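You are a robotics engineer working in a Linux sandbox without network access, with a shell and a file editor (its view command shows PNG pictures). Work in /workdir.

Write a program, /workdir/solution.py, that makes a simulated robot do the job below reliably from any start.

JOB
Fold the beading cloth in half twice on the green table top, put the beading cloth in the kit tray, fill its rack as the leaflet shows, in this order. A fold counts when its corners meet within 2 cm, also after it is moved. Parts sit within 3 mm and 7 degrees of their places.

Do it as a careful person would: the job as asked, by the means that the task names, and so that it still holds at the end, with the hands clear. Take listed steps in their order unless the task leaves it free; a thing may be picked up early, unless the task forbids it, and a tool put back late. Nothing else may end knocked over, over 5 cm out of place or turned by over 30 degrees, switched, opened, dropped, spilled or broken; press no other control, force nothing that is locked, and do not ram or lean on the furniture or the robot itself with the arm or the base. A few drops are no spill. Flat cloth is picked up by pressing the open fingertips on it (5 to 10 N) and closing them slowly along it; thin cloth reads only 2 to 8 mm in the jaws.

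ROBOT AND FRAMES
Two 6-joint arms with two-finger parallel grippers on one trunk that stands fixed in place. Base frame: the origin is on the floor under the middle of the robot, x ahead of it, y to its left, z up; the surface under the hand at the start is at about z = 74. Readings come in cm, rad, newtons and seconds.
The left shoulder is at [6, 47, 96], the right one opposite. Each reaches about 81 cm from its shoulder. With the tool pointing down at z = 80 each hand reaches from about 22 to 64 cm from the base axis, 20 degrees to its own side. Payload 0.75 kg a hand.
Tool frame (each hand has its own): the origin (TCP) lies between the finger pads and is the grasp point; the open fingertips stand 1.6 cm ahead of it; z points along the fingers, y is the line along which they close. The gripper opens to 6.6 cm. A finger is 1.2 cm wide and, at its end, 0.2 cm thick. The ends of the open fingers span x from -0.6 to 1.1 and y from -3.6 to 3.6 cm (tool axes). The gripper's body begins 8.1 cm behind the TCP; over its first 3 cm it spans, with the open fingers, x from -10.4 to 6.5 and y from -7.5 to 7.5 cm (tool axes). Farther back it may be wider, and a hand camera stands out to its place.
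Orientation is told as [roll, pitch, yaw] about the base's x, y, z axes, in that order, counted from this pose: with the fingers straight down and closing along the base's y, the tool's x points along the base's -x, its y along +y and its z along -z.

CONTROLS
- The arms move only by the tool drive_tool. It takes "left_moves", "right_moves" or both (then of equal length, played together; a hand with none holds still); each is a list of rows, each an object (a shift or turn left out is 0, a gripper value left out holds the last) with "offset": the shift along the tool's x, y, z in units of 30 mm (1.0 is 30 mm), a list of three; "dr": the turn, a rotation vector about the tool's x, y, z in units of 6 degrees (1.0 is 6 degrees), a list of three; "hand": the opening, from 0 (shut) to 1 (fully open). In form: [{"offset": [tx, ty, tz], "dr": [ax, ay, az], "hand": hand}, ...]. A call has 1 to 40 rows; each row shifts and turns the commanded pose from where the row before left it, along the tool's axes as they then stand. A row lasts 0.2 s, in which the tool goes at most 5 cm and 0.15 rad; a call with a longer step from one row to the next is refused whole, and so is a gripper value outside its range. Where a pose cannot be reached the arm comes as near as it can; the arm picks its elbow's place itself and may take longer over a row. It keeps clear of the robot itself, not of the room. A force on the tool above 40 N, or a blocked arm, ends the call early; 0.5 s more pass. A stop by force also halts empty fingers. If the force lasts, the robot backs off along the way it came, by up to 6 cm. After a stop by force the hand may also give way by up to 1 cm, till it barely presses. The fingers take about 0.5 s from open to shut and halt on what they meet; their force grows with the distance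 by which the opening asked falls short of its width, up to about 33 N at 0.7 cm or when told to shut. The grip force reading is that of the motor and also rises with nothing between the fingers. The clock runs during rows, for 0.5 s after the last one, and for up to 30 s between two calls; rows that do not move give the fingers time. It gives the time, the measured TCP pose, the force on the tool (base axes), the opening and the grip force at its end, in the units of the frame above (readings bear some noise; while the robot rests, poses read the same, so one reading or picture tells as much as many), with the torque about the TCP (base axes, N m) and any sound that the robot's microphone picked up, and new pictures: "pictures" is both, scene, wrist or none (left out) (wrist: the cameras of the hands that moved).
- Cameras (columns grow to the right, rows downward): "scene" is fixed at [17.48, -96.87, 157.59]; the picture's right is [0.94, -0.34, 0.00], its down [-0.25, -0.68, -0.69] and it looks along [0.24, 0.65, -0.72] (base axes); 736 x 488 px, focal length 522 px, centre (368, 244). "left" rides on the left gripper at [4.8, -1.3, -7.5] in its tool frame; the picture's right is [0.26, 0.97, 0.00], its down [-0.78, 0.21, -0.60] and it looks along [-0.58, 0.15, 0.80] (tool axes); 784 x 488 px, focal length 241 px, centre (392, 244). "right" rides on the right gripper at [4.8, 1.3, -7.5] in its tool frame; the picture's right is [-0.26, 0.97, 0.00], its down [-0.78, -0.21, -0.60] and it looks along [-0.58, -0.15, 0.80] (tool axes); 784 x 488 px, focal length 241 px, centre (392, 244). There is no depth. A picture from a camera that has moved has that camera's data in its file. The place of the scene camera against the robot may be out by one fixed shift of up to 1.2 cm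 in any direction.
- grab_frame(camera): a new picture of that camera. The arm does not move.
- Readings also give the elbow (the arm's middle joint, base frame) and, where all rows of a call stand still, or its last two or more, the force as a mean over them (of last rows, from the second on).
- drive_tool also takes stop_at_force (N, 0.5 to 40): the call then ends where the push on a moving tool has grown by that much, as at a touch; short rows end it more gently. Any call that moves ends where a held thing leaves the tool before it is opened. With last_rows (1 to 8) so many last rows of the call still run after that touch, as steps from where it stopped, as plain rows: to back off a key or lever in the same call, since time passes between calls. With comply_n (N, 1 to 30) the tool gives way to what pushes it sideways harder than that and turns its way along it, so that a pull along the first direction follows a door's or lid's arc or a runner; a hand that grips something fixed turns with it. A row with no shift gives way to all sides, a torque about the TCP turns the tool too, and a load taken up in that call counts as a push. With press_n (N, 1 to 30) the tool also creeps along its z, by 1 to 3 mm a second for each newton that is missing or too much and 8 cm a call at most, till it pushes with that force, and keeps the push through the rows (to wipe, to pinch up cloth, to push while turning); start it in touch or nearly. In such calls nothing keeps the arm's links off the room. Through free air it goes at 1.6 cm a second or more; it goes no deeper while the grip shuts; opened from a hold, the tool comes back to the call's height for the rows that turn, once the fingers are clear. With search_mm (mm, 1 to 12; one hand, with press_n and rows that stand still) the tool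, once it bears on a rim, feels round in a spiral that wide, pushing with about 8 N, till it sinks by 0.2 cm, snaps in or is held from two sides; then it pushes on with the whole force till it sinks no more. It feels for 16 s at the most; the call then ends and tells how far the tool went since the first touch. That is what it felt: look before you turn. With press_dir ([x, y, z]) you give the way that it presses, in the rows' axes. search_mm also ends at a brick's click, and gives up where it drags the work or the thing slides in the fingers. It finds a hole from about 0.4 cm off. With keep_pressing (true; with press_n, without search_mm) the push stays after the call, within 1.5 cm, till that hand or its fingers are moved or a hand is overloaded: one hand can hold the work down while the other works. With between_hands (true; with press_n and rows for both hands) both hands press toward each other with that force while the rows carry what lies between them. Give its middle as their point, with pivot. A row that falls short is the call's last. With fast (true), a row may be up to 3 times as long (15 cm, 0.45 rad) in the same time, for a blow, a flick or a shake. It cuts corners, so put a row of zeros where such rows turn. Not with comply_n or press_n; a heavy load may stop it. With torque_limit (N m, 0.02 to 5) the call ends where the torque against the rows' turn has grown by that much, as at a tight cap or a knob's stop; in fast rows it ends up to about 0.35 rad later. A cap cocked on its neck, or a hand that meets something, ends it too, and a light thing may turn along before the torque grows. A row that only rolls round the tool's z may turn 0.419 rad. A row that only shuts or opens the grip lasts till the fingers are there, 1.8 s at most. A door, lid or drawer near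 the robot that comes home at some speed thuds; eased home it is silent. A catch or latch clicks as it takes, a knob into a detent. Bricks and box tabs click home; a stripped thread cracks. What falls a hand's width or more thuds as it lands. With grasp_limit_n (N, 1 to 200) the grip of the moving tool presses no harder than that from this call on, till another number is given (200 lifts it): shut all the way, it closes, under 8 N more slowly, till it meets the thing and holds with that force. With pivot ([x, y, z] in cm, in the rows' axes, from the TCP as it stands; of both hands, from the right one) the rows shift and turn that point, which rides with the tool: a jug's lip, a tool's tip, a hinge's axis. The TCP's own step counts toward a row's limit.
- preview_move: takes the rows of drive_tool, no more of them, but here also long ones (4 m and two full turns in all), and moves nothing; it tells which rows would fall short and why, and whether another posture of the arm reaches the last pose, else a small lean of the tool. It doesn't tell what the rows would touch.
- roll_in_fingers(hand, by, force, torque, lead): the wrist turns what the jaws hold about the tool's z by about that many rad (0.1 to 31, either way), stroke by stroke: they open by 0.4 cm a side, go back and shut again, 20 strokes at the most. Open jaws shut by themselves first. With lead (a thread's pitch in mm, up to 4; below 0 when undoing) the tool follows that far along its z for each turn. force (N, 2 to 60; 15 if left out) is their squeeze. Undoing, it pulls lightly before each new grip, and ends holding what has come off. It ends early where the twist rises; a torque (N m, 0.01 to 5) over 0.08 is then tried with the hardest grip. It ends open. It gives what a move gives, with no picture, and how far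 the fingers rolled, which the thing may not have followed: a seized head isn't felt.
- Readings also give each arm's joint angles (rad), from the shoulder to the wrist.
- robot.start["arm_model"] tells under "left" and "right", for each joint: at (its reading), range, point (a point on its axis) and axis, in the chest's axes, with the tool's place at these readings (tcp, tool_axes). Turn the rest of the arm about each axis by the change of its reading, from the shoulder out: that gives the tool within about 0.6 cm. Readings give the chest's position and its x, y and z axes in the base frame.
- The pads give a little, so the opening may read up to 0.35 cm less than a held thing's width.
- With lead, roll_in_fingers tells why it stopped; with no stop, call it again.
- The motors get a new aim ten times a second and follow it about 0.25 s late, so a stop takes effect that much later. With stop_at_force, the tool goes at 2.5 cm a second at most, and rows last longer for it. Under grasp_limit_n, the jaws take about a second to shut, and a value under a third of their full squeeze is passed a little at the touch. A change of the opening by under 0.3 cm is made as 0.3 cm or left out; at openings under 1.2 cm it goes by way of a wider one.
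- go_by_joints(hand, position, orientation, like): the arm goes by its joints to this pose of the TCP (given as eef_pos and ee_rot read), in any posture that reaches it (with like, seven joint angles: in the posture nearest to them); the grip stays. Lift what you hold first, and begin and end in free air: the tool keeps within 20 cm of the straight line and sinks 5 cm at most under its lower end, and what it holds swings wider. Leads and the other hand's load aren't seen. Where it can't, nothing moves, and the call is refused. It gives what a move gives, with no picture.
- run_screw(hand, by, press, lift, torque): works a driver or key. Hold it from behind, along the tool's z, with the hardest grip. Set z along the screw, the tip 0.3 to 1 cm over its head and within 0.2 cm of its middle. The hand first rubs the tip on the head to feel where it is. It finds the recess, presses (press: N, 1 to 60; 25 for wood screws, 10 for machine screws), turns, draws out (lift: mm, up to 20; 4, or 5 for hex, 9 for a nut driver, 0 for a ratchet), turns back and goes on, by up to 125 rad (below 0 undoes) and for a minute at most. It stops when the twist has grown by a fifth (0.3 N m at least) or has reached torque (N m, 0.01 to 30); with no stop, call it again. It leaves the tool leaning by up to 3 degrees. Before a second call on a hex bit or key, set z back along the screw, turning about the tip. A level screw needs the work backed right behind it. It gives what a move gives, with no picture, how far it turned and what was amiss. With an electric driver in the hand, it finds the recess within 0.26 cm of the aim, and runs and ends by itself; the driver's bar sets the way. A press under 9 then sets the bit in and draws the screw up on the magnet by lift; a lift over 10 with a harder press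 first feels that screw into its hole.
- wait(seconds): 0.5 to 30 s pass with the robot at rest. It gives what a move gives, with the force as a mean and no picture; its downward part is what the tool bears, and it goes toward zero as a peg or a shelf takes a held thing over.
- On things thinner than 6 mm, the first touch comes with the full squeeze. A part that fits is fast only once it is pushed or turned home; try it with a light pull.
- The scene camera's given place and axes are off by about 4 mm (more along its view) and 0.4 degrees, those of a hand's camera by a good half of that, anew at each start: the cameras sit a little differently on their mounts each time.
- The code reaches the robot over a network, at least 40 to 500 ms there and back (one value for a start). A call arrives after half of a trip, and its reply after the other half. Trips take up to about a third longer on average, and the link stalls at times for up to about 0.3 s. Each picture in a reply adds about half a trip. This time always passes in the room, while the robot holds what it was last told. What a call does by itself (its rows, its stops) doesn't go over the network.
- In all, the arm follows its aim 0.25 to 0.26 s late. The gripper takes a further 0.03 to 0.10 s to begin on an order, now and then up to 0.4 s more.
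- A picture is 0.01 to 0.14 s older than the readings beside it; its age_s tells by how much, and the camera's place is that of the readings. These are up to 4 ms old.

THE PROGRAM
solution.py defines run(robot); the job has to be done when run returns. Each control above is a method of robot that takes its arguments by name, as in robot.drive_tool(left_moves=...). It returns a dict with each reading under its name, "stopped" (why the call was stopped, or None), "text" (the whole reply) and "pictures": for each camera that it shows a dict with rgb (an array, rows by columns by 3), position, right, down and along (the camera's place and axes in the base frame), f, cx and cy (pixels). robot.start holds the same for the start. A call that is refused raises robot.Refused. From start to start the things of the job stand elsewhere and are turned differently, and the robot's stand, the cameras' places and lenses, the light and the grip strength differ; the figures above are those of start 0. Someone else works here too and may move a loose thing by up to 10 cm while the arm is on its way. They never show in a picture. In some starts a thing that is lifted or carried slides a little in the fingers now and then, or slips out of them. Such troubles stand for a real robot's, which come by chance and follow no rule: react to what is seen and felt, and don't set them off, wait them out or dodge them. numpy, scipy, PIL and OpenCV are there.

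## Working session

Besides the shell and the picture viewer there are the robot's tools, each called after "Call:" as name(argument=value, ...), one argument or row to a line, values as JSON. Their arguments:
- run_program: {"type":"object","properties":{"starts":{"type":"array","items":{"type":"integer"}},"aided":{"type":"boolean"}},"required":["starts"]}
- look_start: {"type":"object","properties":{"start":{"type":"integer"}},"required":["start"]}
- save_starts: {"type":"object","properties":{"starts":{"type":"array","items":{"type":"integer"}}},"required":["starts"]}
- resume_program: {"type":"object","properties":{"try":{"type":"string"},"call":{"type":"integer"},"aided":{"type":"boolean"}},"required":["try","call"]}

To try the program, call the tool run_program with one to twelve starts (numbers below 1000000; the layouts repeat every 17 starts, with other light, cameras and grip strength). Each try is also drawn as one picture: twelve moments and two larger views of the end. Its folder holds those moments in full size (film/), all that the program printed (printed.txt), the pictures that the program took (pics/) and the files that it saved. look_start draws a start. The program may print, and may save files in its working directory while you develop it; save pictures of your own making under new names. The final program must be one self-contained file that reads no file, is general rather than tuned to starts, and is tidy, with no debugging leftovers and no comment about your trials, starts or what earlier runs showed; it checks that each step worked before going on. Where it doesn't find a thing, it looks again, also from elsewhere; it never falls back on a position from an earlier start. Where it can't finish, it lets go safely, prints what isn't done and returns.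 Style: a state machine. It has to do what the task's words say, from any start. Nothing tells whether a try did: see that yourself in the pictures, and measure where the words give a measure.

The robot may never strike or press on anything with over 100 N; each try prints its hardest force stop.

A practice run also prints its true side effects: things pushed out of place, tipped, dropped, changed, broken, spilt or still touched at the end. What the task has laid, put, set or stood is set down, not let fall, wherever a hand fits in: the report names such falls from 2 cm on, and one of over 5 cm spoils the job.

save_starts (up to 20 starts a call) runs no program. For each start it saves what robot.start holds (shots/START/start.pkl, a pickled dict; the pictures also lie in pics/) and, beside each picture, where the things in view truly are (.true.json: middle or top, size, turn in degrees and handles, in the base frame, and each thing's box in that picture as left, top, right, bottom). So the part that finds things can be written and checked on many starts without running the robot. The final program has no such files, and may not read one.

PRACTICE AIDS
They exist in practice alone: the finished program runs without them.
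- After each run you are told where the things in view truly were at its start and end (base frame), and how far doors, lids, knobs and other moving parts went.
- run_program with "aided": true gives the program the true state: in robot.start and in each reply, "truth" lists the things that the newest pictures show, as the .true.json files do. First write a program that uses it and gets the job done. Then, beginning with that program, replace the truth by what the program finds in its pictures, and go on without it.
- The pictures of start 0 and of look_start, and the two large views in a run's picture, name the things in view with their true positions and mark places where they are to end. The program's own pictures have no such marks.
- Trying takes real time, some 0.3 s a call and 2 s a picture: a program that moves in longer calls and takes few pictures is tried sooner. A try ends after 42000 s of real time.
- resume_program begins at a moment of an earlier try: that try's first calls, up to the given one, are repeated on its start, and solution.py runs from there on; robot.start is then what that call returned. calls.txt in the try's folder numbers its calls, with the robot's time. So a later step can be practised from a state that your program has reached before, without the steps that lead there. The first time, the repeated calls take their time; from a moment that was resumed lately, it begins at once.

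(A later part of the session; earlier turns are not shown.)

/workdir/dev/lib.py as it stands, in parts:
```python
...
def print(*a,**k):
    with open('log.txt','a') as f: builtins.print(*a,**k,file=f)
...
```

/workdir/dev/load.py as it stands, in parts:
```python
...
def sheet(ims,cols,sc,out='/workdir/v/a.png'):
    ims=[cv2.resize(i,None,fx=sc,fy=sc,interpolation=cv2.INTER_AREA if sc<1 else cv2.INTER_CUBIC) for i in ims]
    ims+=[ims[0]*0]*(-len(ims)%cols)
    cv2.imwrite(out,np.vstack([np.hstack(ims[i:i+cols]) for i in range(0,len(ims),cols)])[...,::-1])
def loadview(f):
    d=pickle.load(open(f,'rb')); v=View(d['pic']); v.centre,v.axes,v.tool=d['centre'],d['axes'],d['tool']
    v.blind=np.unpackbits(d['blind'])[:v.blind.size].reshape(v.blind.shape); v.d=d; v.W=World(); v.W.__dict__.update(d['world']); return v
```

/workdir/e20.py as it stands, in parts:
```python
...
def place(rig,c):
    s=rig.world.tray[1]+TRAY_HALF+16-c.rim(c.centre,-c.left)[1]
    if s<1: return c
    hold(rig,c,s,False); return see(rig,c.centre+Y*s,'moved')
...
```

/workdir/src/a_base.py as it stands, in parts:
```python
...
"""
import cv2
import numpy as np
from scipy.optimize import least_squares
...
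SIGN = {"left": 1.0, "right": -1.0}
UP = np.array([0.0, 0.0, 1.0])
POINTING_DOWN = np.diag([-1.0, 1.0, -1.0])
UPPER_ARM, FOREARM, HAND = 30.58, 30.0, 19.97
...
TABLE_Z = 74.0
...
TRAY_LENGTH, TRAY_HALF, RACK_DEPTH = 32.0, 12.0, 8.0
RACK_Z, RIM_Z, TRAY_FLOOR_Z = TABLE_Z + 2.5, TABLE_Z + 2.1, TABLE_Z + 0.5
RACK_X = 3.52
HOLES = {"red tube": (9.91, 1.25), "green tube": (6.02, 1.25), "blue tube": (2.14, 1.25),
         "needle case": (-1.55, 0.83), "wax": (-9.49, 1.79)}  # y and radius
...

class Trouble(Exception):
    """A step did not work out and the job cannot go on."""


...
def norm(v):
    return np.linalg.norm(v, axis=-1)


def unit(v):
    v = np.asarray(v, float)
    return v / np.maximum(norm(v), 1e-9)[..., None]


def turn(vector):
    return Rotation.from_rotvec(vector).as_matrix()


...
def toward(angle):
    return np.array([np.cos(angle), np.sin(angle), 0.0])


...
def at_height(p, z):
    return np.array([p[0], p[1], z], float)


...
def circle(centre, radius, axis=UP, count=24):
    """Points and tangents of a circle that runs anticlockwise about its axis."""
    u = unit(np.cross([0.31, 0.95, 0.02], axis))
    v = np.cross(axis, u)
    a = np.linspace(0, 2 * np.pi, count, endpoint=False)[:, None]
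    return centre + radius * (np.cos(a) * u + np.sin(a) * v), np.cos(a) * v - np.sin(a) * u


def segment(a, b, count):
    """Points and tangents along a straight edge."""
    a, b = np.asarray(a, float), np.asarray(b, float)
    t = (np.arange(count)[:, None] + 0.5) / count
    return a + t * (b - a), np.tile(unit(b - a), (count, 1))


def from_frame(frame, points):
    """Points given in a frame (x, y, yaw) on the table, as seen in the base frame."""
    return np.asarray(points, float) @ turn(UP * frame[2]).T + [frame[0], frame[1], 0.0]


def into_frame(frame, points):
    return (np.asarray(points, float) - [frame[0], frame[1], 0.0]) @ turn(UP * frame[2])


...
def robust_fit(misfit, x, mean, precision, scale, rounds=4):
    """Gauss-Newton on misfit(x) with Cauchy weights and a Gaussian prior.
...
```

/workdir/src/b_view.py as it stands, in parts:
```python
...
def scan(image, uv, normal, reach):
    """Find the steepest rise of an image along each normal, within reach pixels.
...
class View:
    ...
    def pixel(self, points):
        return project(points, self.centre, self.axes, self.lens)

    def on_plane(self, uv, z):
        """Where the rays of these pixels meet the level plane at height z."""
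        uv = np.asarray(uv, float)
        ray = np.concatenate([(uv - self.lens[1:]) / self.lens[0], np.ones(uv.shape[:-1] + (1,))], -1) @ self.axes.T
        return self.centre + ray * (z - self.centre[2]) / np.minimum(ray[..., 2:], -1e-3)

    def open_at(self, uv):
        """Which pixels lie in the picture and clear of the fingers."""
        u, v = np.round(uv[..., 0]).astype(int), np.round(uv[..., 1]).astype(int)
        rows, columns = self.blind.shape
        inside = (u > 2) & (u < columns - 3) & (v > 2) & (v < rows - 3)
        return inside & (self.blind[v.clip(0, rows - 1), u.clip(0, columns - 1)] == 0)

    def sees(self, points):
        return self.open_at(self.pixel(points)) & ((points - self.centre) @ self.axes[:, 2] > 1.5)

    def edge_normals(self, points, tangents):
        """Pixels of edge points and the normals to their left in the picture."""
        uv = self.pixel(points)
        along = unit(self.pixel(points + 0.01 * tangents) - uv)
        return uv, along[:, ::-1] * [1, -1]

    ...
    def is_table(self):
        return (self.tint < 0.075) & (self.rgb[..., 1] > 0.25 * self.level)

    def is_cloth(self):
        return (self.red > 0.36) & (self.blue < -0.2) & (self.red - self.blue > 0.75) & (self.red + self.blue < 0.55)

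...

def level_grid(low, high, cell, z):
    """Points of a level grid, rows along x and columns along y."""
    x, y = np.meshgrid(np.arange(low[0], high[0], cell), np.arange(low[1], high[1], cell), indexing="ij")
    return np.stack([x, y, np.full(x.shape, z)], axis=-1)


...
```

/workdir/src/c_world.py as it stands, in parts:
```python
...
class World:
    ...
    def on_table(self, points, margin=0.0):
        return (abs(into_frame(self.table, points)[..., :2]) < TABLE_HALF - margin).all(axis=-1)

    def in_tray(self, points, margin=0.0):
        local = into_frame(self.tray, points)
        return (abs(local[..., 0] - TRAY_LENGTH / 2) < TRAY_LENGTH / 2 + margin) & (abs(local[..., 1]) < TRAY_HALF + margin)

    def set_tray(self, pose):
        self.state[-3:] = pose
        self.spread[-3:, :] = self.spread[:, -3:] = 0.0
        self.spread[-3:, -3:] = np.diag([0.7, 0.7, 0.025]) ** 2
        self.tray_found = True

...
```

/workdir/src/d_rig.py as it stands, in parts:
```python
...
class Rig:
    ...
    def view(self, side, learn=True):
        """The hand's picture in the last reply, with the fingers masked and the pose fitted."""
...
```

View /workdir/v/a.png

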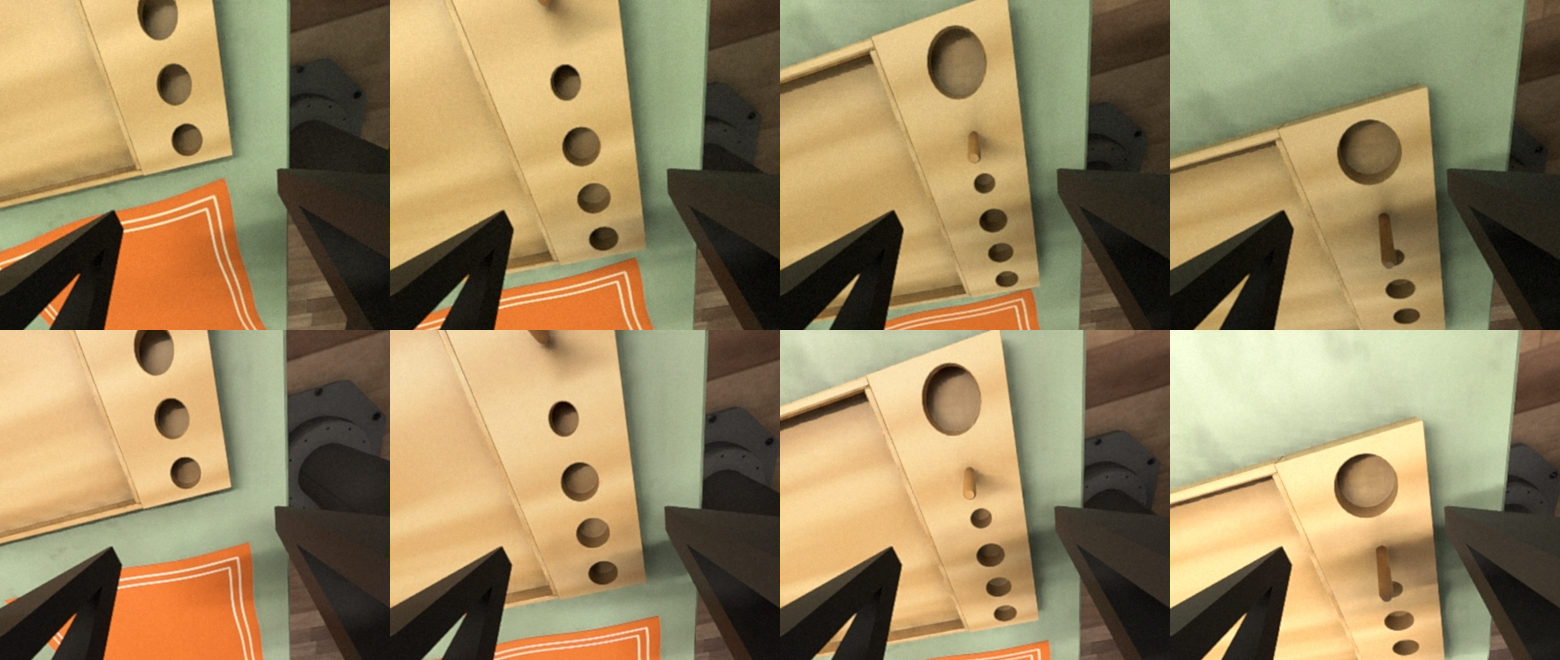

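View /workdir/v/b.png

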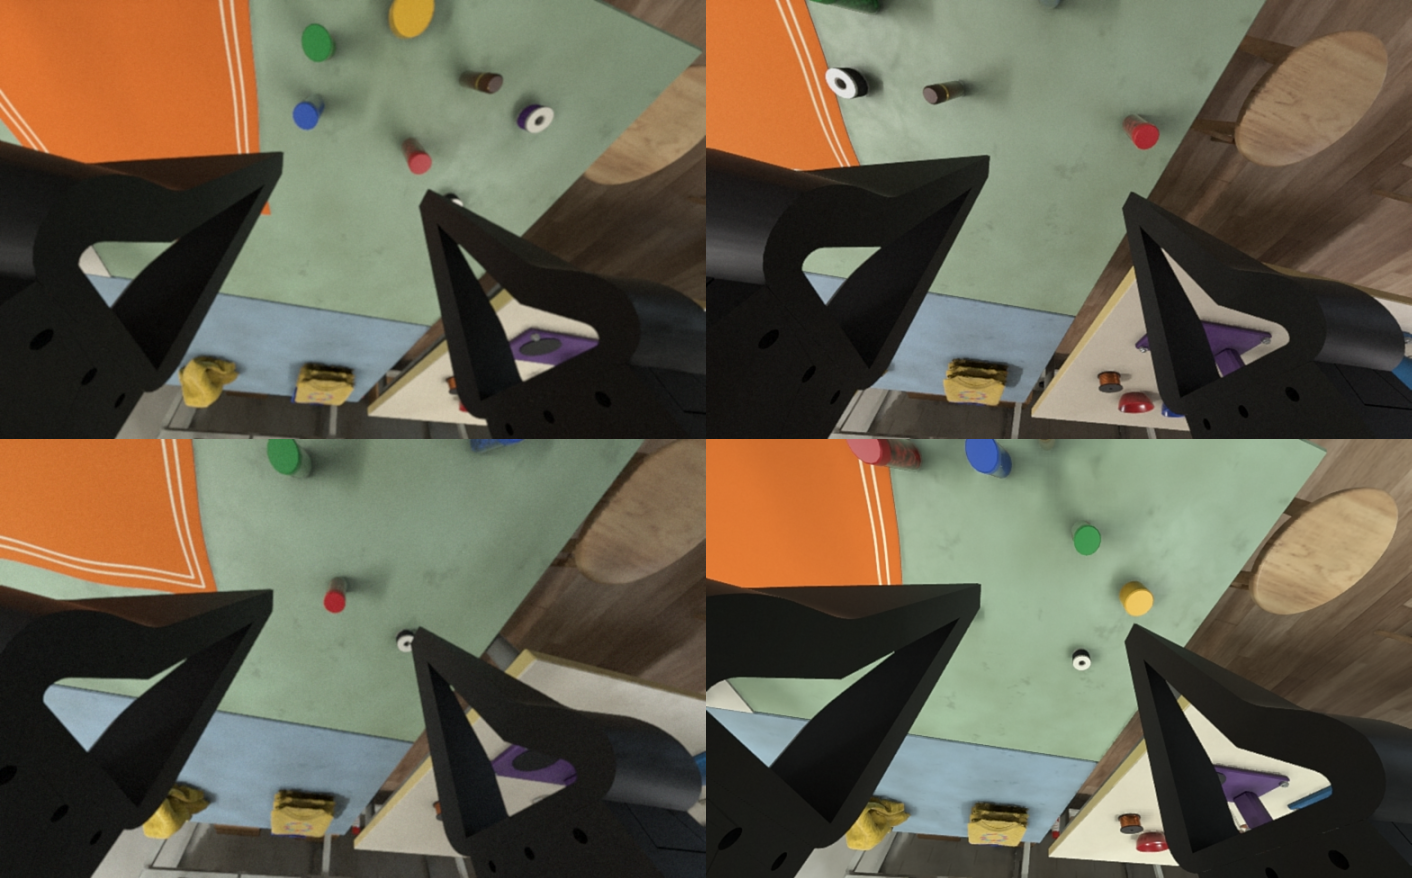

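```bash
cd /workdir
cat > t21.py <<'E'
exec(open('dev/load.py').read())
import re
# zoomed close-ups
ims=[]
for s in ('9','3'):
  d='runs/028_start'+s; L=open(d+'/log.txt').read(); H=re.findall(r'HELD ([a-z ]+) (\d+)',L)
  for k in (0,3,4,6):
    v=pickle.load(open(f'{d}/v{int(H[k][1]):03d}_left.pkl','rb')); ims.append(v['pic']['rgb'][140:280,345:465].copy())
sheet(ims,4,3.2)
E
python3 t21.py
```

```text
(no output)
```

View /workdir/v/a.png

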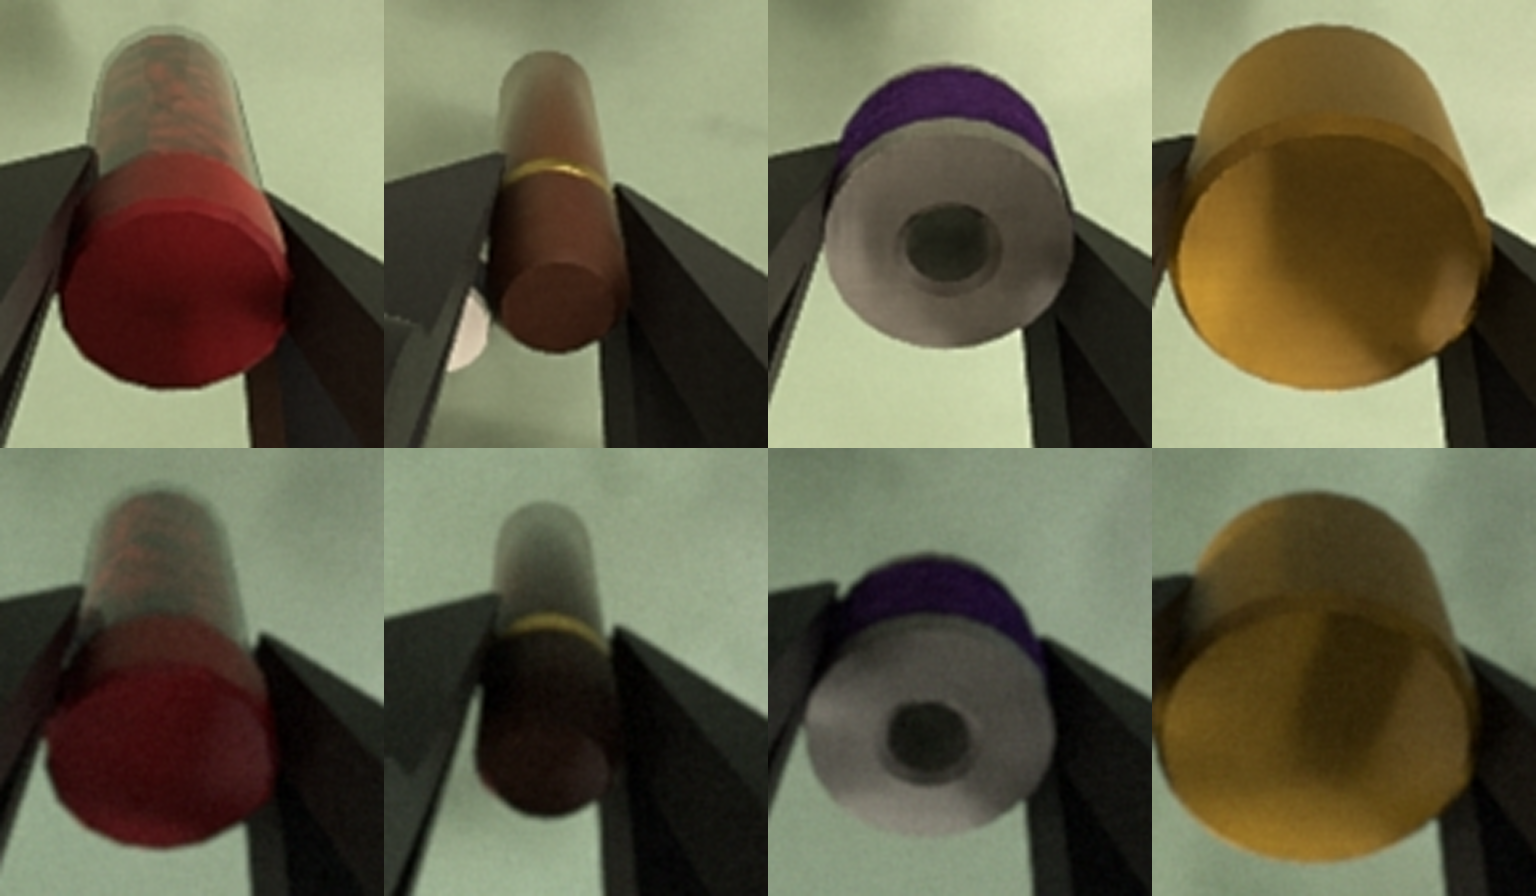

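```bash
cd /workdir && cat > src/f_parts.py <<'E'

# -------------------------------------------------------------------- parts

class Part:
    """A round part: a stack of cylinders (from, to, radius, look) along an axis from its foot."""

    def __init__(self, name, foot, axis=UP):
        self.name, self.foot, self.axis = name, np.array(foot, float), unit(axis)
        self.height, self.sections = SHAPES[name]
        self.radius = max(section[2] for section in self.sections)

    def at(self, height):
        return self.foot + self.axis * height

    @property
    def middle(self):
        return self.at(self.height / 2)

    @property
    def upright(self):
        return self.axis[2] > 0.9

    def moved(self, shift, rotation=np.eye(3), about=0.0):
        """The part shifted, and turned about the point at this height of its axis."""
        axis = rotation @ self.axis
        return Part(self.name, self.at(about) + shift - axis * about, axis)

    def into(self, p, R):
        return Part(self.name, R.T @ (self.foot - p), R.T @ self.axis)

    def out_of(self, p, R):
        return Part(self.name, p + R @ self.foot, R @ self.axis)

    def depth_of(self, points):
        """How deep points lie in the part; below zero they are outside."""
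        z = (points - self.foot) @ self.axis
        r = norm(points - self.foot - z[..., None] * self.axis)
        return np.max([np.minimum(radius - r, np.minimum(z - low, high - z)) for low, high, radius, _ in self.sections], axis=0)

    def outlines(self, view, margin=0.0):
        """Each section's look and its outline in the picture, the farthest first."""
        ring = circle(np.zeros(3), 1.0, self.axis, 20)[0]
        for low, high, radius, look in sorted(self.sections, key=lambda s: -norm(self.at((s[0] + s[1]) / 2) - view.centre)):
            rims = np.vstack([self.at(z) + ring * (radius + margin) for z in (low - margin, high + margin)])
            yield look, cv2.convexHull(view.pixel(rims).clip(-2000, 2000).astype(np.float32))[:, 0]

    def cover(self, view, margin):
        """Mask the part in a picture."""
        if (self.middle - view.centre) @ view.axes[:, 2] > self.height / 2 + 1:
            for _, outline in self.outlines(view, margin):
                cv2.fillConvexPoly(view.blind, np.round(outline).astype(np.int32), 1)

    def match(self, view):
        """By how many cm2 the picture agrees with the part more than it disagrees, and the share in sight."""
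        outlines = list(self.outlines(view))
        corners = np.vstack([outline for _, outline in outlines])
        low = np.floor(corners.min(axis=0)).astype(int)
        size = np.ceil(corners.max(axis=0)).astype(int) - low + 1
        if size.max() > 400:
            return 0.0, 0.0
        labels = np.zeros(size[::-1], np.uint8)
        for look, outline in outlines:
            cv2.fillConvexPoly(labels, np.round((outline - low) * 16).astype(np.int32), 1 + list(view.looks).index(look), shift=4)
        v, u = np.nonzero(labels)
        seen = view.open_at(np.stack([u, v], axis=1) + low)
        agreement = view.agreement[labels[v, u][seen] - 1, v[seen] + low[1], u[seen] + low[0]].sum()
        return agreement * ((self.middle - view.centre) @ view.axes[:, 2] / view.lens[0]) ** 2, seen.mean()

    def edges(self, eye):
        """Points and tangents of the edges that show from a camera's place."""
        level = (eye - self.foot) @ self.axis
        aside = eye - self.at(level)
        found = []
        for low, high, radius, _ in self.sections:
            for z, faces_eye in ((low, level < low), (high, level > high)):
                points, tangents = circle(self.at(z), radius, self.axis, 40)
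                front = (points - self.at(z)) @ aside > radius ** 2
                found.append((points[front != faces_eye], tangents[front != faces_eye]))
            if norm(aside) > 1.2 * radius:
                for angle in np.array([1, -1]) * np.arccos(radius / norm(aside)):
                    rim = turn(self.axis * angle) @ unit(aside) * radius
                    found.append(segment(self.at(low) + rim, self.at(high) + rim, int(2.5 * (high - low)) + 1))
        points, tangents = (np.vstack(column) for column in zip(*found))
        rays = points[:, None] + unit(eye - points)[:, None] * np.arange(0.1, 7, 0.15)[:, None]
        shown = self.depth_of(rays).max(axis=1) < 0.02
        return points[shown], tangents[shown]

    def fitted(self, view, spread, frame=np.eye(3), about=0.0, reaches=(5, 3, 2)):
        """The part laid on its edges in a picture, and the share of them that were found.

        spread tells how far it may shift along, and turn about, the axes of frame.
        """
        x, share = np.zeros(6), 0.0
        precision = np.diag(np.array(spread, float) ** -2.0)
        colours = np.dstack([view.red, view.blue, view.light])
        pivot = self.at(about)

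        def part(e):
            return self.moved(frame @ e[:3], turn(frame @ e[3:]), about)

        def misfit(e):
            return ((view.pixel(pivot + frame @ e[:3] + arms @ turn(frame @ e[3:]).T) - found) * normal).sum(axis=1)

        for reach in reaches:
            points, tangents = part(x).edges(view.centre)
            seen = view.sees(points)
            if seen.sum() < 8:
                return self, 0.0
            uv, normal = view.edge_normals(points[seen], tangents[seen])
            offset, strength = scan(colours, uv, normal, reach)
            hit = strength > 0.06
            arms = ((points[seen] - pivot - frame @ x[:3]) @ turn(frame @ x[3:]))[hit]
            found, normal = (uv + normal * offset[:, None])[hit], normal[hit]
            if hit.sum() < 8:
                return self, 0.0
            x, _ = robust_fit(misfit, x, np.zeros(6), precision, max(reach / 3, 0.8), rounds=3)
            share = (abs(misfit(x)) < 1.2).sum() / seen.sum()
            view.fit = (0, 0, 0, found[abs(misfit(x)) < 1.2], found[abs(misfit(x)) >= 1.2])  #DBG
            view.pairs = (found, normal, points[seen][hit])  #DBG
        return part(x), share
E
python3 - <<'E'
import re
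s=open('/workdir/src/a_base.py').read()
s=s.replace('#PARTS\n','''
# Each part's height and its sections (from, to, radius, look), in the order of the leaflet's steps.
SHAPES = {**{f"{colour} tube": (6.4, ((0.1, 5.1, 1.1, f"{colour} beads"), (5.1, 6.3, 1.22, colour)))
             for colour in ("red", "green", "blue")},
          "needle case": (6.5, ((0.15, 6.35, 0.76, "brown"),)),
          **{f"{colour} bobbin": (2.2, ((0.0, 0.15, 1.3, "white"), (0.15, 2.05, 1.3, colour), (2.05, 2.2, 1.3, "white")))
             for colour in ("purple", "black")},
          "wax": (3.4, ((0.1, 3.3, 1.68, "yellow"),))}
''')
open('/workdir/src/a_base.py','w').write(s)
E
cat > dev/data28.py <<'E'
import re,json
TRUE_NAMES={'sample tube':['red tube','green tube','blue tube'],'needle case':['needle case'],'thread bobbin':['purple bobbin','black bobbin'],'beeswax cake':['wax']}
def truth_parts(s):
    T=json.load(open(f'/workdir/shots/{s%17}/pics/000_scene.true.json'))['things']; D=pickle.load(open(f'/workdir/runs/028_start{s}/parts.pkl','rb')); cnt={}; out={}
    for t in D: k=cnt[t['name']]=cnt.get(t['name'],-1)+1; out[TRUE_NAMES[t['name']][k]]=np.array(t['centre'])
    return out,np.array([t for t in T if t['name']=='green table top'][0]['top'])
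def closeups(tags=('HOVER','AT'),starts=(3,7,11,14,16,9)):
    for s in starts:
        d=f'/workdir/runs/028_start{s}'; L=open(d+'/log.txt').read(); P,tab=truth_parts(s)
        for tag in tags:
            for name,n in zip(P,re.findall(tag+r' [a-z ]+ (\d+)',L)):
                v=loadview(f'{d}/v{int(n):03d}_left.pkl'); yield s,tag,name,v,from_frame(v.W.table,at_height(P[name]-tab,74))
E
cat > t22.py <<'E'
exec(open('dev/load.py').read()); exec(open('dev/data28.py').read())
ims=[]; data={}
for s,tag,name,v,p in closeups():
    q,sh=Part(name,p).fitted(v,[.5,.5,.02,.002,.002,.002],reaches=(10,7,5,3,2)); data.setdefault(name.split()[-1],[]).append((v,q,sh,tag))
    if s in(9,3) and tag=='AT' or s==7:
        im=cv2.resize(v.rgb.astype(np.uint8),None,fx=2,fy=2,interpolation=cv2.INTER_CUBIC); c=(2*v.pixel(q.middle)).astype(int)
        for u in v.pixel(q.edges(v.centre)[0]): cv2.circle(im,tuple(np.round(2*u+.5).astype(int).tolist()),1,(255,0,255),-1)
        ims.append(cv2.getRectSubPix(im,(220,260),tuple(c.astype(float)+[0,10])))
for k,L in data.items(): print(k,np.round([a[2] for a in L],2).mean())
sheet(ims,7,1)
E
python3 t22.py
```

```text
tube 0.4822222222222221
case 0.6141666666666666
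bobbin 0.45708333333333334
wax 0.5333333333333333
```

View /workdir/v/a.png

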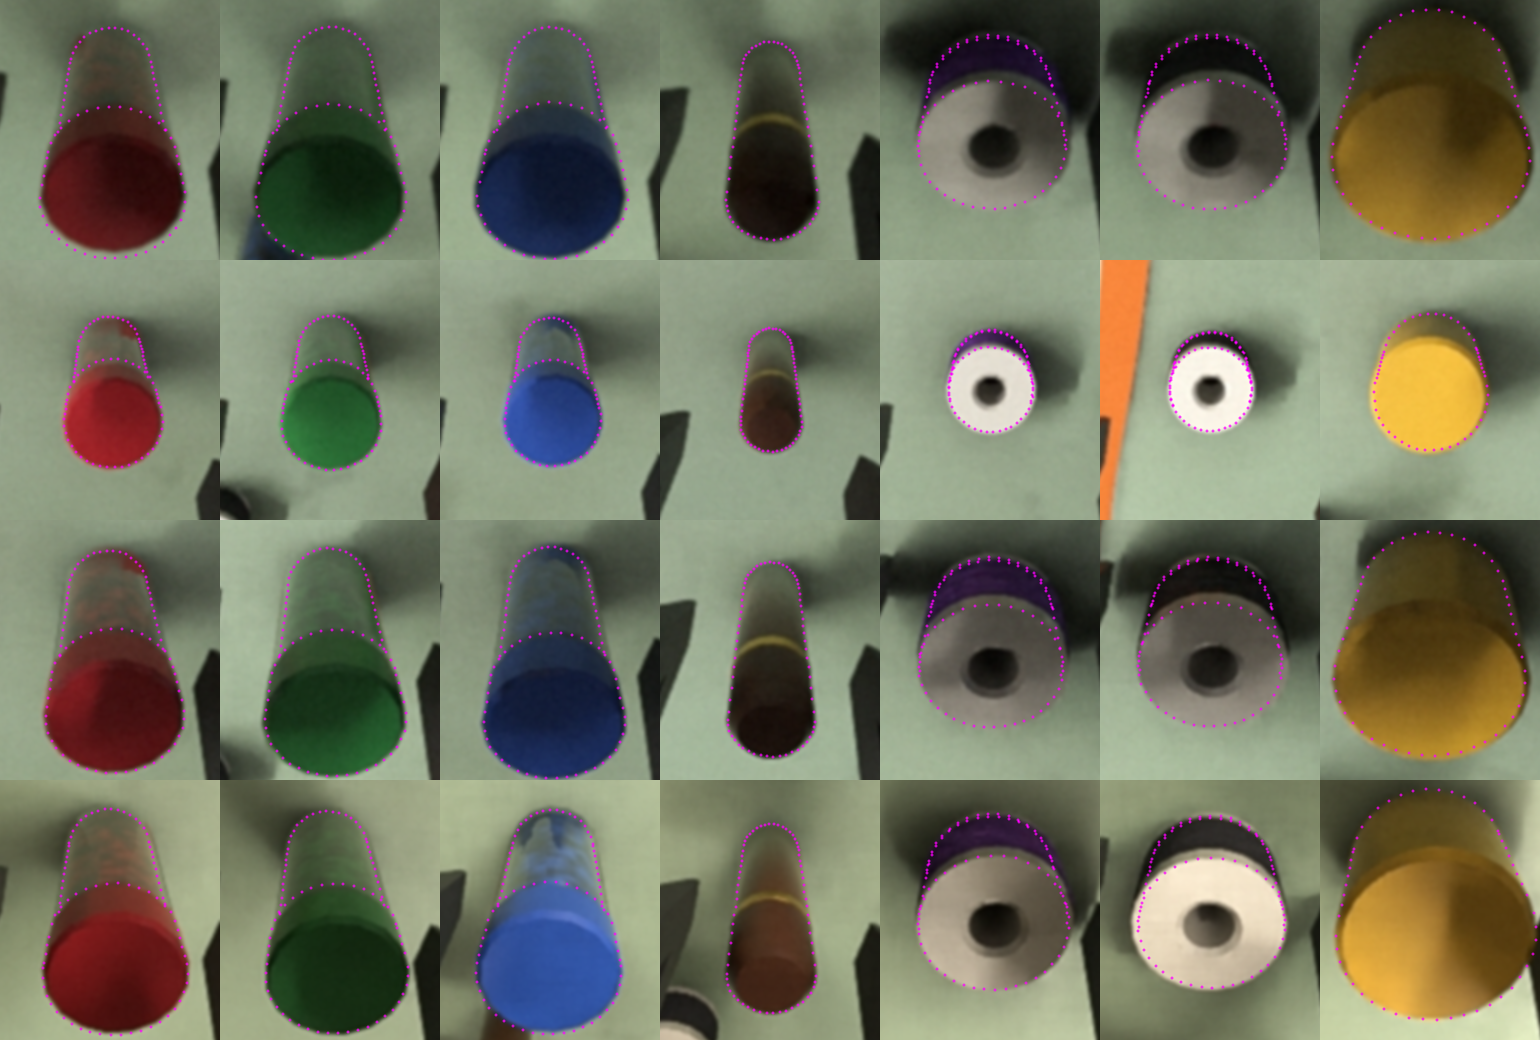

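```bash
cd /workdir && python3 - <<'E'
s=open('/workdir/src/f_parts.py').read()
s=s.replace("        colours = np.dstack([view.red, view.blue, view.light])\n","").replace("scan(colours, uv, normal, reach)","scan(view.rgb, uv, normal, reach)").replace("hit = strength > 0.06","hit = strength > 0.04 * view.level")
open('/workdir/src/f_parts.py','w').write(s)
E
cat > t23.py <<'E'
exec(open('dev/load.py').read()); exec(open('dev/data28.py').read())
kind=sys.argv[1]
mk={'tube':(lambda d:(6.4,((d[0],d[1],d[2],'a'),(d[1],d[3],d[4],'b'))),[.1,5.1,1.1,6.3,1.22]),
 'case':(lambda d:(6.5,((d[0],d[1],d[2],'a'),)),[.15,6.35,.76]),
 'bobbin':(lambda d:(2.2,((d[0],d[1],d[2],'a'),(d[1],d[3],d[4],'b'))),[.15,1.95,1.33,2.18,1.35]),
 'wax':(lambda d:(3.4,((d[0],d[1],d[2],'a'),)),[.1,3.25,1.7])}[kind]
V=[(n,v,p) for s,tag,n,v,p in closeups() if n.endswith(kind)]
def setd(d):
    for n in SHAPES:
        if n.endswith(kind): SHAPES[n]=mk[0](d)
d=np.array(mk[1]); setd(d); SP=[.5,.5,.07,.002,.002,.002]
V=[(n,v,Part(n,p).fitted(v,[.5,.5,.02,.002,.002,.002],reaches=(10,7,5,3,2))[0].foot) for n,v,p in V]
def ev(d):
    setd(d); r=[]
    for n,v,p in V:
        q,sh=Part(n,p).fitted(v,SP,reaches=(3,2)); pts,t=q.edges(v.centre); ok=v.sees(pts); uv,nn=v.edge_normals(pts[ok],t[ok]); o,st=scan(v.rgb,uv,nn,3)
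        r.append((np.mean(np.where(st>.04*v.level,1/(1+(o/0.8)**2),0))-0.01*((q.foot[2]-74)/.07)**2,sh,q.foot[2]-74))
    return np.mean(r,axis=0),np.std(r,axis=0)
best=ev(d)[0][0]
for step in (.06,.03,.015):
    for _ in range(2):
        for i in range(len(d)):
            for sg in(1,-1):
                e=d.copy(); e[i]+=sg*step*(0.5 if i in(2,4) else 1.5); b=ev(e)[0][0]
                if b>best: best,d=b,e; break
print(kind,np.round(d,3).tolist(),ev(d))
E
for k in tube case bobbin wax; do OMP_NUM_THREADS=1 python3 t23.py $k & done; wait; nproc
```

```text
wax [0.145, 3.228, 1.73] (array([ 0.73,  0.74, -0.  ]), array([0.08, 0.09, 0.09]))
case [0.285, 6.305, 0.775] (array([ 0.69,  0.72, -0.02]), array([0.11, 0.11, 0.04]))
bobbin [0.262, 1.77, 1.375, 2.18, 1.35] (array([ 0.72,  0.78, -0.01]), array([0.06, 0.06, 0.04]))
tube [0.235, 5.235, 1.1, 6.3, 1.22] (array([ 0.6 ,  0.63, -0.02]), array([0.08, 0.1 , 0.05]))
2
```

```bash
cd /workdir && python3 - <<'E'
import re
s=open('/workdir/src/a_base.py').read()
i=s.index('SHAPES = '); j=s.index('\n\nclass Trouble')
s=s[:i]+'''SHAPES = {**{f"{colour} tube": (6.4, ((0.23, 5.23, 1.1, f"{colour} beads"), (5.23, 6.3, 1.22, colour)))
             for colour in ("red", "green", "blue")},
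          "needle case": (6.5, ((0.28, 6.3, 0.775, "brown"),)),
          **{f"{colour} bobbin": (2.2, ((0.26, 1.8, 1.37, colour), (1.8, 2.18, 1.35, "white")))
             for colour in ("purple", "black")},
          "wax": (3.4, ((0.15, 3.23, 1.73, "yellow"),))}
'''+s[j:]
open('/workdir/src/a_base.py','w').write(s)
E
cat > t24.py <<'E'
exec(open('dev/load.py').read()); exec(open('dev/data28.py').read())
S={}
def add(v,parts):
    lab=np.zeros(v.blind.shape,np.uint8); looks=[]
    for q in sorted(parts,key=lambda q:-norm(q.middle-v.centre)):
        if (q.middle-v.centre)@v.axes[:,2]<5: continue
        for look,o in q.outlines(v): looks.append(look); cv2.fillConvexPoly(lab,np.round(o).astype(np.int32),len(looks))
    F=np.dstack([v.red,v.blue,np.log((v.rgb.max(2)+10)/(v.level+10))])
    for k,look in enumerate(looks):
        m=cv2.erode((lab==k+1).astype(np.uint8),np.ones((3,3)))*(v.blind==0)>0
        if m.sum()>25: S.setdefault(look,[]).append(F[m][np.random.choice(m.sum(),40)])
    ring=(cv2.dilate((lab>0).astype(np.uint8),np.ones((31,31)))>cv2.dilate((lab>0).astype(np.uint8),np.ones((7,7))))&(v.blind==0)&~v.is_cloth()
    if ring.sum()>50: S.setdefault('around',[]).append(F[ring][np.random.choice(ring.sum(),200)])
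for s,tag,n,v,p in closeups(('HOVER',)):
    add(v,[Part(n,p).fitted(v,[.5,.5,.05,.002,.002,.002],reaches=(10,7,5,3,2))[0]])
for s in (3,7,11,14,16,9):
    d=f'runs/028_start{s}'; P,tab=truth_parts(s)
    for k in [2]+re.findall(r'SURVEY \d (\d+)',open(d+'/log.txt').read()):
        v=loadview(f'{d}/v{int(k):03d}_left.pkl'); R=[Part(n,from_frame(v.W.table,at_height(p-tab,74))).fitted(v,[.5,.5,.02,.002,.002,.002]) for n,p in P.items()]
        add(v,[q for q,sh in R if sh>0.3])
for k,L in S.items():
    a=np.vstack(L); print(f'{k:12s}',len(L),*[n+str(np.percentile(a[:,i],[2,10,50,90,98])) for i,n in enumerate('rbl')])
import matplotlib
E
python3 t24.py 2>&1 | grep -v matplotlib
```

```text
red beads    30 r[-0.    0.06  0.34  0.74  0.87] b[-0.06 -0.05 -0.02  0.01  0.05] l[-0.94 -0.81 -0.52 -0.26 -0.13]
red          28 r[0.17 0.68 1.13 1.32 1.39] b[-0.03  0.02  0.18  0.23  0.26] l[-0.57 -0.43 -0.06  0.08  0.15]
around       72 r[-0.02 -0.01 -0.    0.01  0.03] b[-0.04 -0.03 -0.    0.01  0.03] l[-0.68 -0.32 -0.06  0.06  0.14]
green beads  25 r[-0.53 -0.39 -0.12 -0.06 -0.04] b[-0.46 -0.37 -0.13 -0.06 -0.04] l[-1.06 -0.88 -0.56 -0.31 -0.21]
green        27 r[-0.74 -0.69 -0.58 -0.22 -0.11] b[-0.5  -0.47 -0.4  -0.15 -0.04] l[-0.77 -0.62 -0.2  -0.09  0.16]
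blue beads   27 r[-0.2  -0.15 -0.05 -0.02  0.09] b[0.   0.03 0.2  0.52 0.6 ] l[-1.11 -0.89 -0.5  -0.31 -0.23]
blue         28 r[-0.36 -0.33 -0.25 -0.05  0.  ] b[0.38 0.47 0.74 0.8  0.81] l[-0.72 -0.36 -0.01  0.07  0.15]
brown        25 r[0.01 0.04 0.2  0.43 0.48] b[-0.36 -0.2  -0.08 -0.01  0.11] l[-1.23 -1.08 -0.72 -0.45 -0.17]
purple       24 r[0.22 0.3  0.43 0.54 0.56] b[0.34 0.49 0.7  0.84 0.87] l[-1.36 -1.2  -0.9  -0.48 -0.34]
white        58 r[0.05 0.09 0.12 0.13 0.14] b[0.01 0.07 0.1  0.17 0.19] l[-1.12 -0.37  0.22  0.33  0.4 ]
black        29 r[-0.01  0.02  0.07  0.12  0.15] b[-0.09 -0.03  0.05  0.12  0.14] l[-1.81 -1.72 -1.49 -1.11  0.18]
yellow       27 r[0.12 0.15 0.29 0.33 0.34] b[-0.88 -0.84 -0.67 -0.41 -0.28] l[-0.67 -0.42  0.21  0.31  0.35]
Traceback (most recent call last):
  File "/workdir/t24.py", line 23, in <module>
```

```bash
cd /workdir && python3 - <<'E'
s=open('src/b_view.py').read()
s=s.replace('''

def level_grid(''','''
    @cached_property
    def looks(self):
        """For each look that a part can have: 1 where a pixel has it, down to -1 where it has not."""
        r, b = self.red, self.blue
        bright = np.log((self.rgb.max(axis=2) + 10) / (self.level + 10))
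        solid = {"red": (r > 0.62) & (b > -0.12),
                 "green": (r < -0.25) & (b < -0.12),
                 "blue": (b > 0.38) & (r < 0.05),
                 "purple": (r > 0.18) & (b > 0.3),
                 "yellow": (b < -0.3) & (r > 0.08) & (r < 0.42) & (r + b < -0.08),
                 "white": (r > 0.05) & (r < 0.2) & (b > 0.02) & (b < 0.25) & (bright > -0.7),
                 "black": (bright < -1.0) & (abs(r) < 0.2) & (abs(b) < 0.22),
                 "brown": (r > 0.08) & (r < 0.6) & (b > -0.4) & (b < 0.17) & (bright < -0.3)}
        glassy = {"red beads": (r > 0.06) & (abs(b) < 0.25),
                  "green beads": (r < -0.05) & (b < -0.03),
                  "blue beads": (b > 0.05) & (r < 0.06)}
        shade = self.is_table() & (bright < -0.2)
        looks = {look: np.where(mask, 1.0, -1.0) for look, mask in solid.items()}
        looks.update({look: np.where(mask, 1.0, np.where(shade, 0.0, -1.0)) for look, mask in glassy.items()})
        looks["brown"][shade] = -0.3  # its polish mirrors the table
        return looks


def level_grid(''',1)
open('src/b_view.py','w').write(s)
s=open('src/a_base.py').read()
s=s.replace('import cv2\n','from functools import cached_property\n\nimport cv2\n',1)
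open('src/a_base.py','w').write(s)
s=open('src/c_world.py').read()
s=s.replace('''    def set_tray(self, pose):''','''    def floor(self, points):
        """The height of what lies under points: the table, the rack, the tray's rim or its floor."""
        local = into_frame(self.tray, points)
        well = (abs(local[..., :2] - WELL) < WELL_HALF).all(axis=-1)
        return np.select([~self.in_tray(points), well, local[..., 0] < RACK_DEPTH], [TABLE_Z, TRAY_FLOOR_Z, RACK_Z], RIM_Z)

    def set_tray(self, pose):''',1)
open('src/c_world.py','w').write(s)
s=open('src/a_base.py').read()
s=s.replace('RACK_X = 3.52\n','WELL, WELL_HALF = np.array([20.0, 0.0]), 11.3  # where the cloth goes\nRACK_X = 3.52\n',1)
open('src/a_base.py','w').write(s)
s=open('src/f_parts.py').read()
i=s.index('    def match(self'); j=s.index('    def edges(self')
s=s[:i]+'''    def match(self, view):
        """The area in cm2 by which the picture's colours speak for the part, and its area in sight."""
        outlines = list(self.outlines(view))
        corners = np.vstack([outline for _, outline in outlines])
        low = np.floor(corners.min(axis=0)).astype(int)
        size = np.ceil(corners.max(axis=0)).astype(int) - low + 1
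        if size.max() > 400:
            return 0.0, 0.0
        labels = np.zeros(size[::-1], np.uint8)
        for k, (_, outline) in enumerate(outlines):
            cv2.fillConvexPoly(labels, np.round((outline - low) * 16).astype(np.int32), k + 1, shift=4)
        votes = count = 0.0
        for k, (look, _) in enumerate(outlines):
            uv = np.argwhere(labels == k + 1)[:, ::-1] + low
            u, v = uv[view.open_at(uv)].T
            votes, count = votes + view.looks[look][v, u].sum(), count + len(u)
        cell = ((self.middle - view.centre) @ view.axes[:, 2] / view.lens[0]) ** 2
        return votes * cell, count * cell

    def matched(self, view, shifts, axes=(), about=0.0):
        """The part moved along shifts, and turned about axes, to where its colours agree best."""
        part, best = self, self.match(view)[0]
        for size in (0.8, 0.4, 0.2, 0.1):
            steps = [(s * size * np.asarray(d), np.eye(3)) for d in shifts for s in (1, -1)]
            steps += [(np.zeros(3), turn(s * size * 0.3 * np.asarray(a))) for a in axes for s in (1, -1)]
            for _ in range(4):
                rated = [(other.match(view)[0], other) for other in (part.moved(*step, about) for step in steps)]
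                score, other = max(rated, key=lambda pair: pair[0])
                if score <= best:
                    break
                part, best = other, score
        return part

'''+s[j:]
s+='''

def rest_poses(name, view, world, uv):
    """How a part may stand, and how it may lie, if its topmost section shows at this pixel."""
    model = Part(name, np.zeros(3))
    low, high = model.sections[-1][:2]
    floor = float(world.floor(view.on_plane(uv, TABLE_Z + model.height / 2)))
    standing = Part(name, at_height(view.on_plane(uv, floor + 0.3 * low + 0.7 * high), floor))
    spot = view.on_plane(uv, floor + model.radius)
    lying = [Part(name, spot - toward(a) * (low + high) / 2, toward(a)) for a in np.radians(np.arange(0, 360, 20))]
    return [standing] + sorted(lying, key=lambda part: -part.match(view)[0])[:2]


def settled_on_edges(part, view):
    """A resting part fitted to a picture, and the share of its edges that were found."""
    spread = (0.4, 0.4, 0.07, 0.002, 0.002, 0.002 if part.upright else 0.1)
    return part.fitted(view, spread, about=part.height / 2)


def find_parts(view, world, names):
    """The loose parts of these names that a picture shows, each with a score up to 2."""
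    candidates = []
    for name in names:
        mask = (view.looks[SHAPES[name][1][-1][3]] > 0) & (view.blind == 0)
        mask = cv2.morphologyEx(mask.astype(np.uint8), cv2.MORPH_OPEN, np.ones((3, 3), np.uint8))
        _, _, stats, centres = cv2.connectedComponentsWithStats(mask)
        for pixels, uv in zip(stats[1:, cv2.CC_STAT_AREA], centres[1:]):
            spot = view.on_plane(uv, TABLE_Z + 2.0)
            area = pixels * ((spot - view.centre) @ view.axes[:, 2] / view.lens[0]) ** 2
            if not (0.4 < area < 60 and norm(spot - view.centre) < 55 and world.on_table(spot, -6.0)):
                continue
            for guess in rest_poses(name, view, world, uv):
                part = guess.matched(view, (AHEAD, LEFT), () if guess.upright else (UP,), guess.height / 2)
                part, share = settled_on_edges(part, view)
                votes, in_sight = part.match(view)
                part.score = share + votes / max(in_sight, 1.0) - (0.0 if part.upright else 0.2)
                part.why = (round(share, 2), round(votes, 1), round(in_sight, 1))  #DBG
                part.range = float(norm(part.middle - view.centre))
                whole = view.sees(part.edges(view.centre)[0]).mean() > 0.6
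                if whole and part.score > 0.6 and world.on_table(part.middle):
                    candidates.append(part)
    view.candidates = candidates  #DBG
    found = {}
    for part in sorted(candidates, key=lambda part: -part.score):
        rays = view.centre + np.linspace(0.5, 1.5, 80)[:, None] * (part.middle - view.centre)
        if part.name not in found and all(other.depth_of(rays).max() < 0 for other in found.values()):
            found[part.name] = part
    return found
'''
open('src/f_parts.py','w').write(s)
s=open('src/a_base.py').read()
s=s.replace('UP = np.array([0.0, 0.0, 1.0])\n','AHEAD, LEFT, UP = np.eye(3)\n',1)
open('src/a_base.py','w').write(s)
E
cat > t25.py <<'E'
exec(open('dev/load.py').read()); exec(open('dev/data28.py').read())
tot=[0,0,0]; sc={}; t0=time.time(); nv=0
for s in map(int,sys.argv[1:]):
    d=f'runs/028_start{s}'; P,tab=truth_parts(s); L=open(d+'/log.txt').read()
    for k in [2]+re.findall(r'(?:SURVEY \d|HOVER [a-z ]+) (\d+)',L):
        v=loadview(f'{d}/v{int(k):03d}_left.pkl'); F=find_parts(v,v.W,SHAPES); nv+=1
        for n,p in P.items():
            t=Part(n,from_frame(v.W.table,at_height(p-tab,74))); vis=v.sees(t.edges(v.centre)[0]).mean()
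            if n in F:
                e=norm(F[n].middle-t.middle)
                if e<1.3 and F[n].upright: tot[0]+=1; sc.setdefault(n,[]).append(F[n].score)
                else: tot[1]+=1; print(s,k,'WRONG',n,F[n].middle,t.middle,F[n].upright,round(F[n].score,2),F[n].why,'vis %.2f'%vis,'rng %.0f'%F[n].range,[(round(c.score,2),c.why) for c in v.candidates if c.name==n and c.upright])
            elif vis>0.9 and norm(t.middle-v.centre)<38: tot[2]+=1; print(s,k,'MISS',n,'rng %.0f'%norm(t.middle-v.centre),[(c.name,round(c.score,2),c.why) for c in v.candidates if norm(c.middle-t.middle)<2 and c.upright])
print(tot,(time.time()-t0)/nv,{n:np.percentile(a,[0,10,50]) for n,a in sc.items()})
E
export OMP_NUM_THREADS=1; python3 t25.py 3 7 11 > v/1.txt & python3 t25.py 14 16 9 > v/2.txt; wait; cut -c1-260 v/1.txt v/2.txt
```

```text
3 31 WRONG green tube [36.14 16.17 75.22] [34.93 19.39 77.2 ] False 0.9 (np.float64(0.17), np.float64(20.2), np.float64(21.6)) vis 0.88 rng 25 []
3 38 MISS needle case rng 17 []
3 56 WRONG needle case [33.7  57.13 77.25] [33.75 35.21 77.25] True 0.88 (0.0, np.float64(14.4), np.float64(16.3)) vis 0.24 rng 36 [(np.float64(0.88), (0.0, np.float64(14.4), np.float64(16.3)))]
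7 2 WRONG needle case [ 34.38 -24.07  74.79] [42.91 29.36 77.25] False 1.42 (np.float64(0.62), np.float64(16.9), np.float64(16.9)) vis 0.57 rng 53 []
7 4 WRONG needle case [62.5  57.71 77.26] [42.99 29.51 77.25] True 0.8 (np.float64(0.11), np.float64(6.9), np.float64(10.1)) vis 1.00 rng 40 [(np.float64(0.8), (np.float64(0.11), np.float64(6.9), np.float64(10.1)))]
7 6 WRONG needle case [60.17 57.47 77.25] [42.92 29.49 77.25] True 0.77 (np.float64(0.12), np.float64(6.9), np.float64(10.6)) vis 0.19 rng 45 [(np.float64(0.77), (np.float64(0.12), np.float64(6.9), np.float64(10.6)))]
7 9 WRONG needle case [52.47 57.96 77.26] [42.92 29.56 77.25] True 0.96 (np.float64(0.27), np.float64(6.5), np.float64(9.5)) vis 0.44 rng 23 [(np.float64(0.96), (np.float64(0.27), np.float64(6.5), np.float64(9.5)))]
7 41 WRONG needle case [57.81 57.85 74.8 ] [42.99 29.62 77.25] False 0.87 (np.float64(0.47), np.float64(10.2), np.float64(17.2)) vis 0.00 rng 39 []
11 4 WRONG red tube [60.32 31.56 75.23] [58.38 32.21 77.2 ] False 1.37 (np.float64(0.63), np.float64(11.7), np.float64(12.4)) vis 0.59 rng 37 []
11 4 WRONG needle case [67.16 57.41 77.23] [42.56 27.9  77.25] True 0.82 (np.float64(0.17), np.float64(6.7), np.float64(10.2)) vis 1.00 rng 42 [(np.float64(0.82), (np.float64(0.17), np.float64(6.7), np.float64(10.2)))]
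11 6 WRONG needle case [60.08 57.39 77.25] [42.57 27.99 77.25] True 0.72 (np.float64(0.08), np.float64(6.8), np.float64(10.6)) vis 0.12 rng 44 [(np.float64(0.72), (np.float64(0.08), np.float64(6.8), np.float64(10.6))), (np.float64(0.68), (np.float64(0.1), np.f
11 43 MISS wax rng 19 []
[128, 10, 2] 0.7592665354410807 {'red tube': array([1.19, 1.27, 1.47]), 'green tube': array([0.66, 0.79, 1.39]), 'blue tube': array([1.22, 1.29, 1.51]), 'needle case': array([0.95, 1.15, 1.32]), 'purple bobbin': array([0.83, 1.34, 1.52]), 'wax': array([1.43, 1
14 9 WRONG needle case [54.16 62.93 74.75] [31.99 23.6  77.25] False 1.21 (np.float64(0.44), np.float64(16.4), np.float64(16.9)) vis 0.00 rng 41 [(np.float64(0.65), (0.0, np.float64(8.1), np.float64(12.5)))]
14 18 WRONG needle case [32.4  22.2  74.82] [31.94 23.61 77.25] False 0.81 (np.float64(0.49), np.float64(5.0), np.float64(9.6)) vis 0.43 rng 29 []
9 2 WRONG needle case [46.09 36.83 74.75] [44.31 35.14 77.25] False 0.86 (np.float64(0.8), np.float64(2.6), np.float64(9.7)) vis 0.81 rng 38 [(np.float64(0.73), (np.float64(0.48), np.float64(2.1), np.float64(8.3)))]
9 2 MISS wax rng 36 []
9 6 WRONG green tube [63.89 27.68 75.22] [60.41 28.35 77.2 ] False 1.34 (np.float64(0.61), np.float64(10.7), np.float64(11.6)) vis 0.54 rng 46 []
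9 16 WRONG needle case [64.08 57.66 77.31] [44.57 35.3  77.25] True 0.94 (np.float64(0.21), np.float64(12.5), np.float64(17.0)) vis 0.00 rng 35 [(np.float64(0.94), (np.float64(0.21), np.float64(12.5), np.float64(17.0)))]
9 39 WRONG needle case [59.69 57.98 77.25] [44.55 35.3  77.25] True 1.07 (np.float64(0.31), np.float64(5.9), np.float64(7.7)) vis 0.00 rng 20 [(np.float64(1.07), (np.float64(0.31), np.float64(5.9), np.float64(7.7)))]
[130, 6, 1] 0.7128350469801161 {'red tube': array([1.01, 1.38, 1.6 ]), 'green tube': array([1.35, 1.4 , 1.54]), 'blue tube': array([1.24, 1.34, 1.47]), 'needle case': array([0.94, 0.98, 1.39]), 'purple bobbin': array([1.04, 1.17, 1.57]), 'wax': array([1.33, 1.
```

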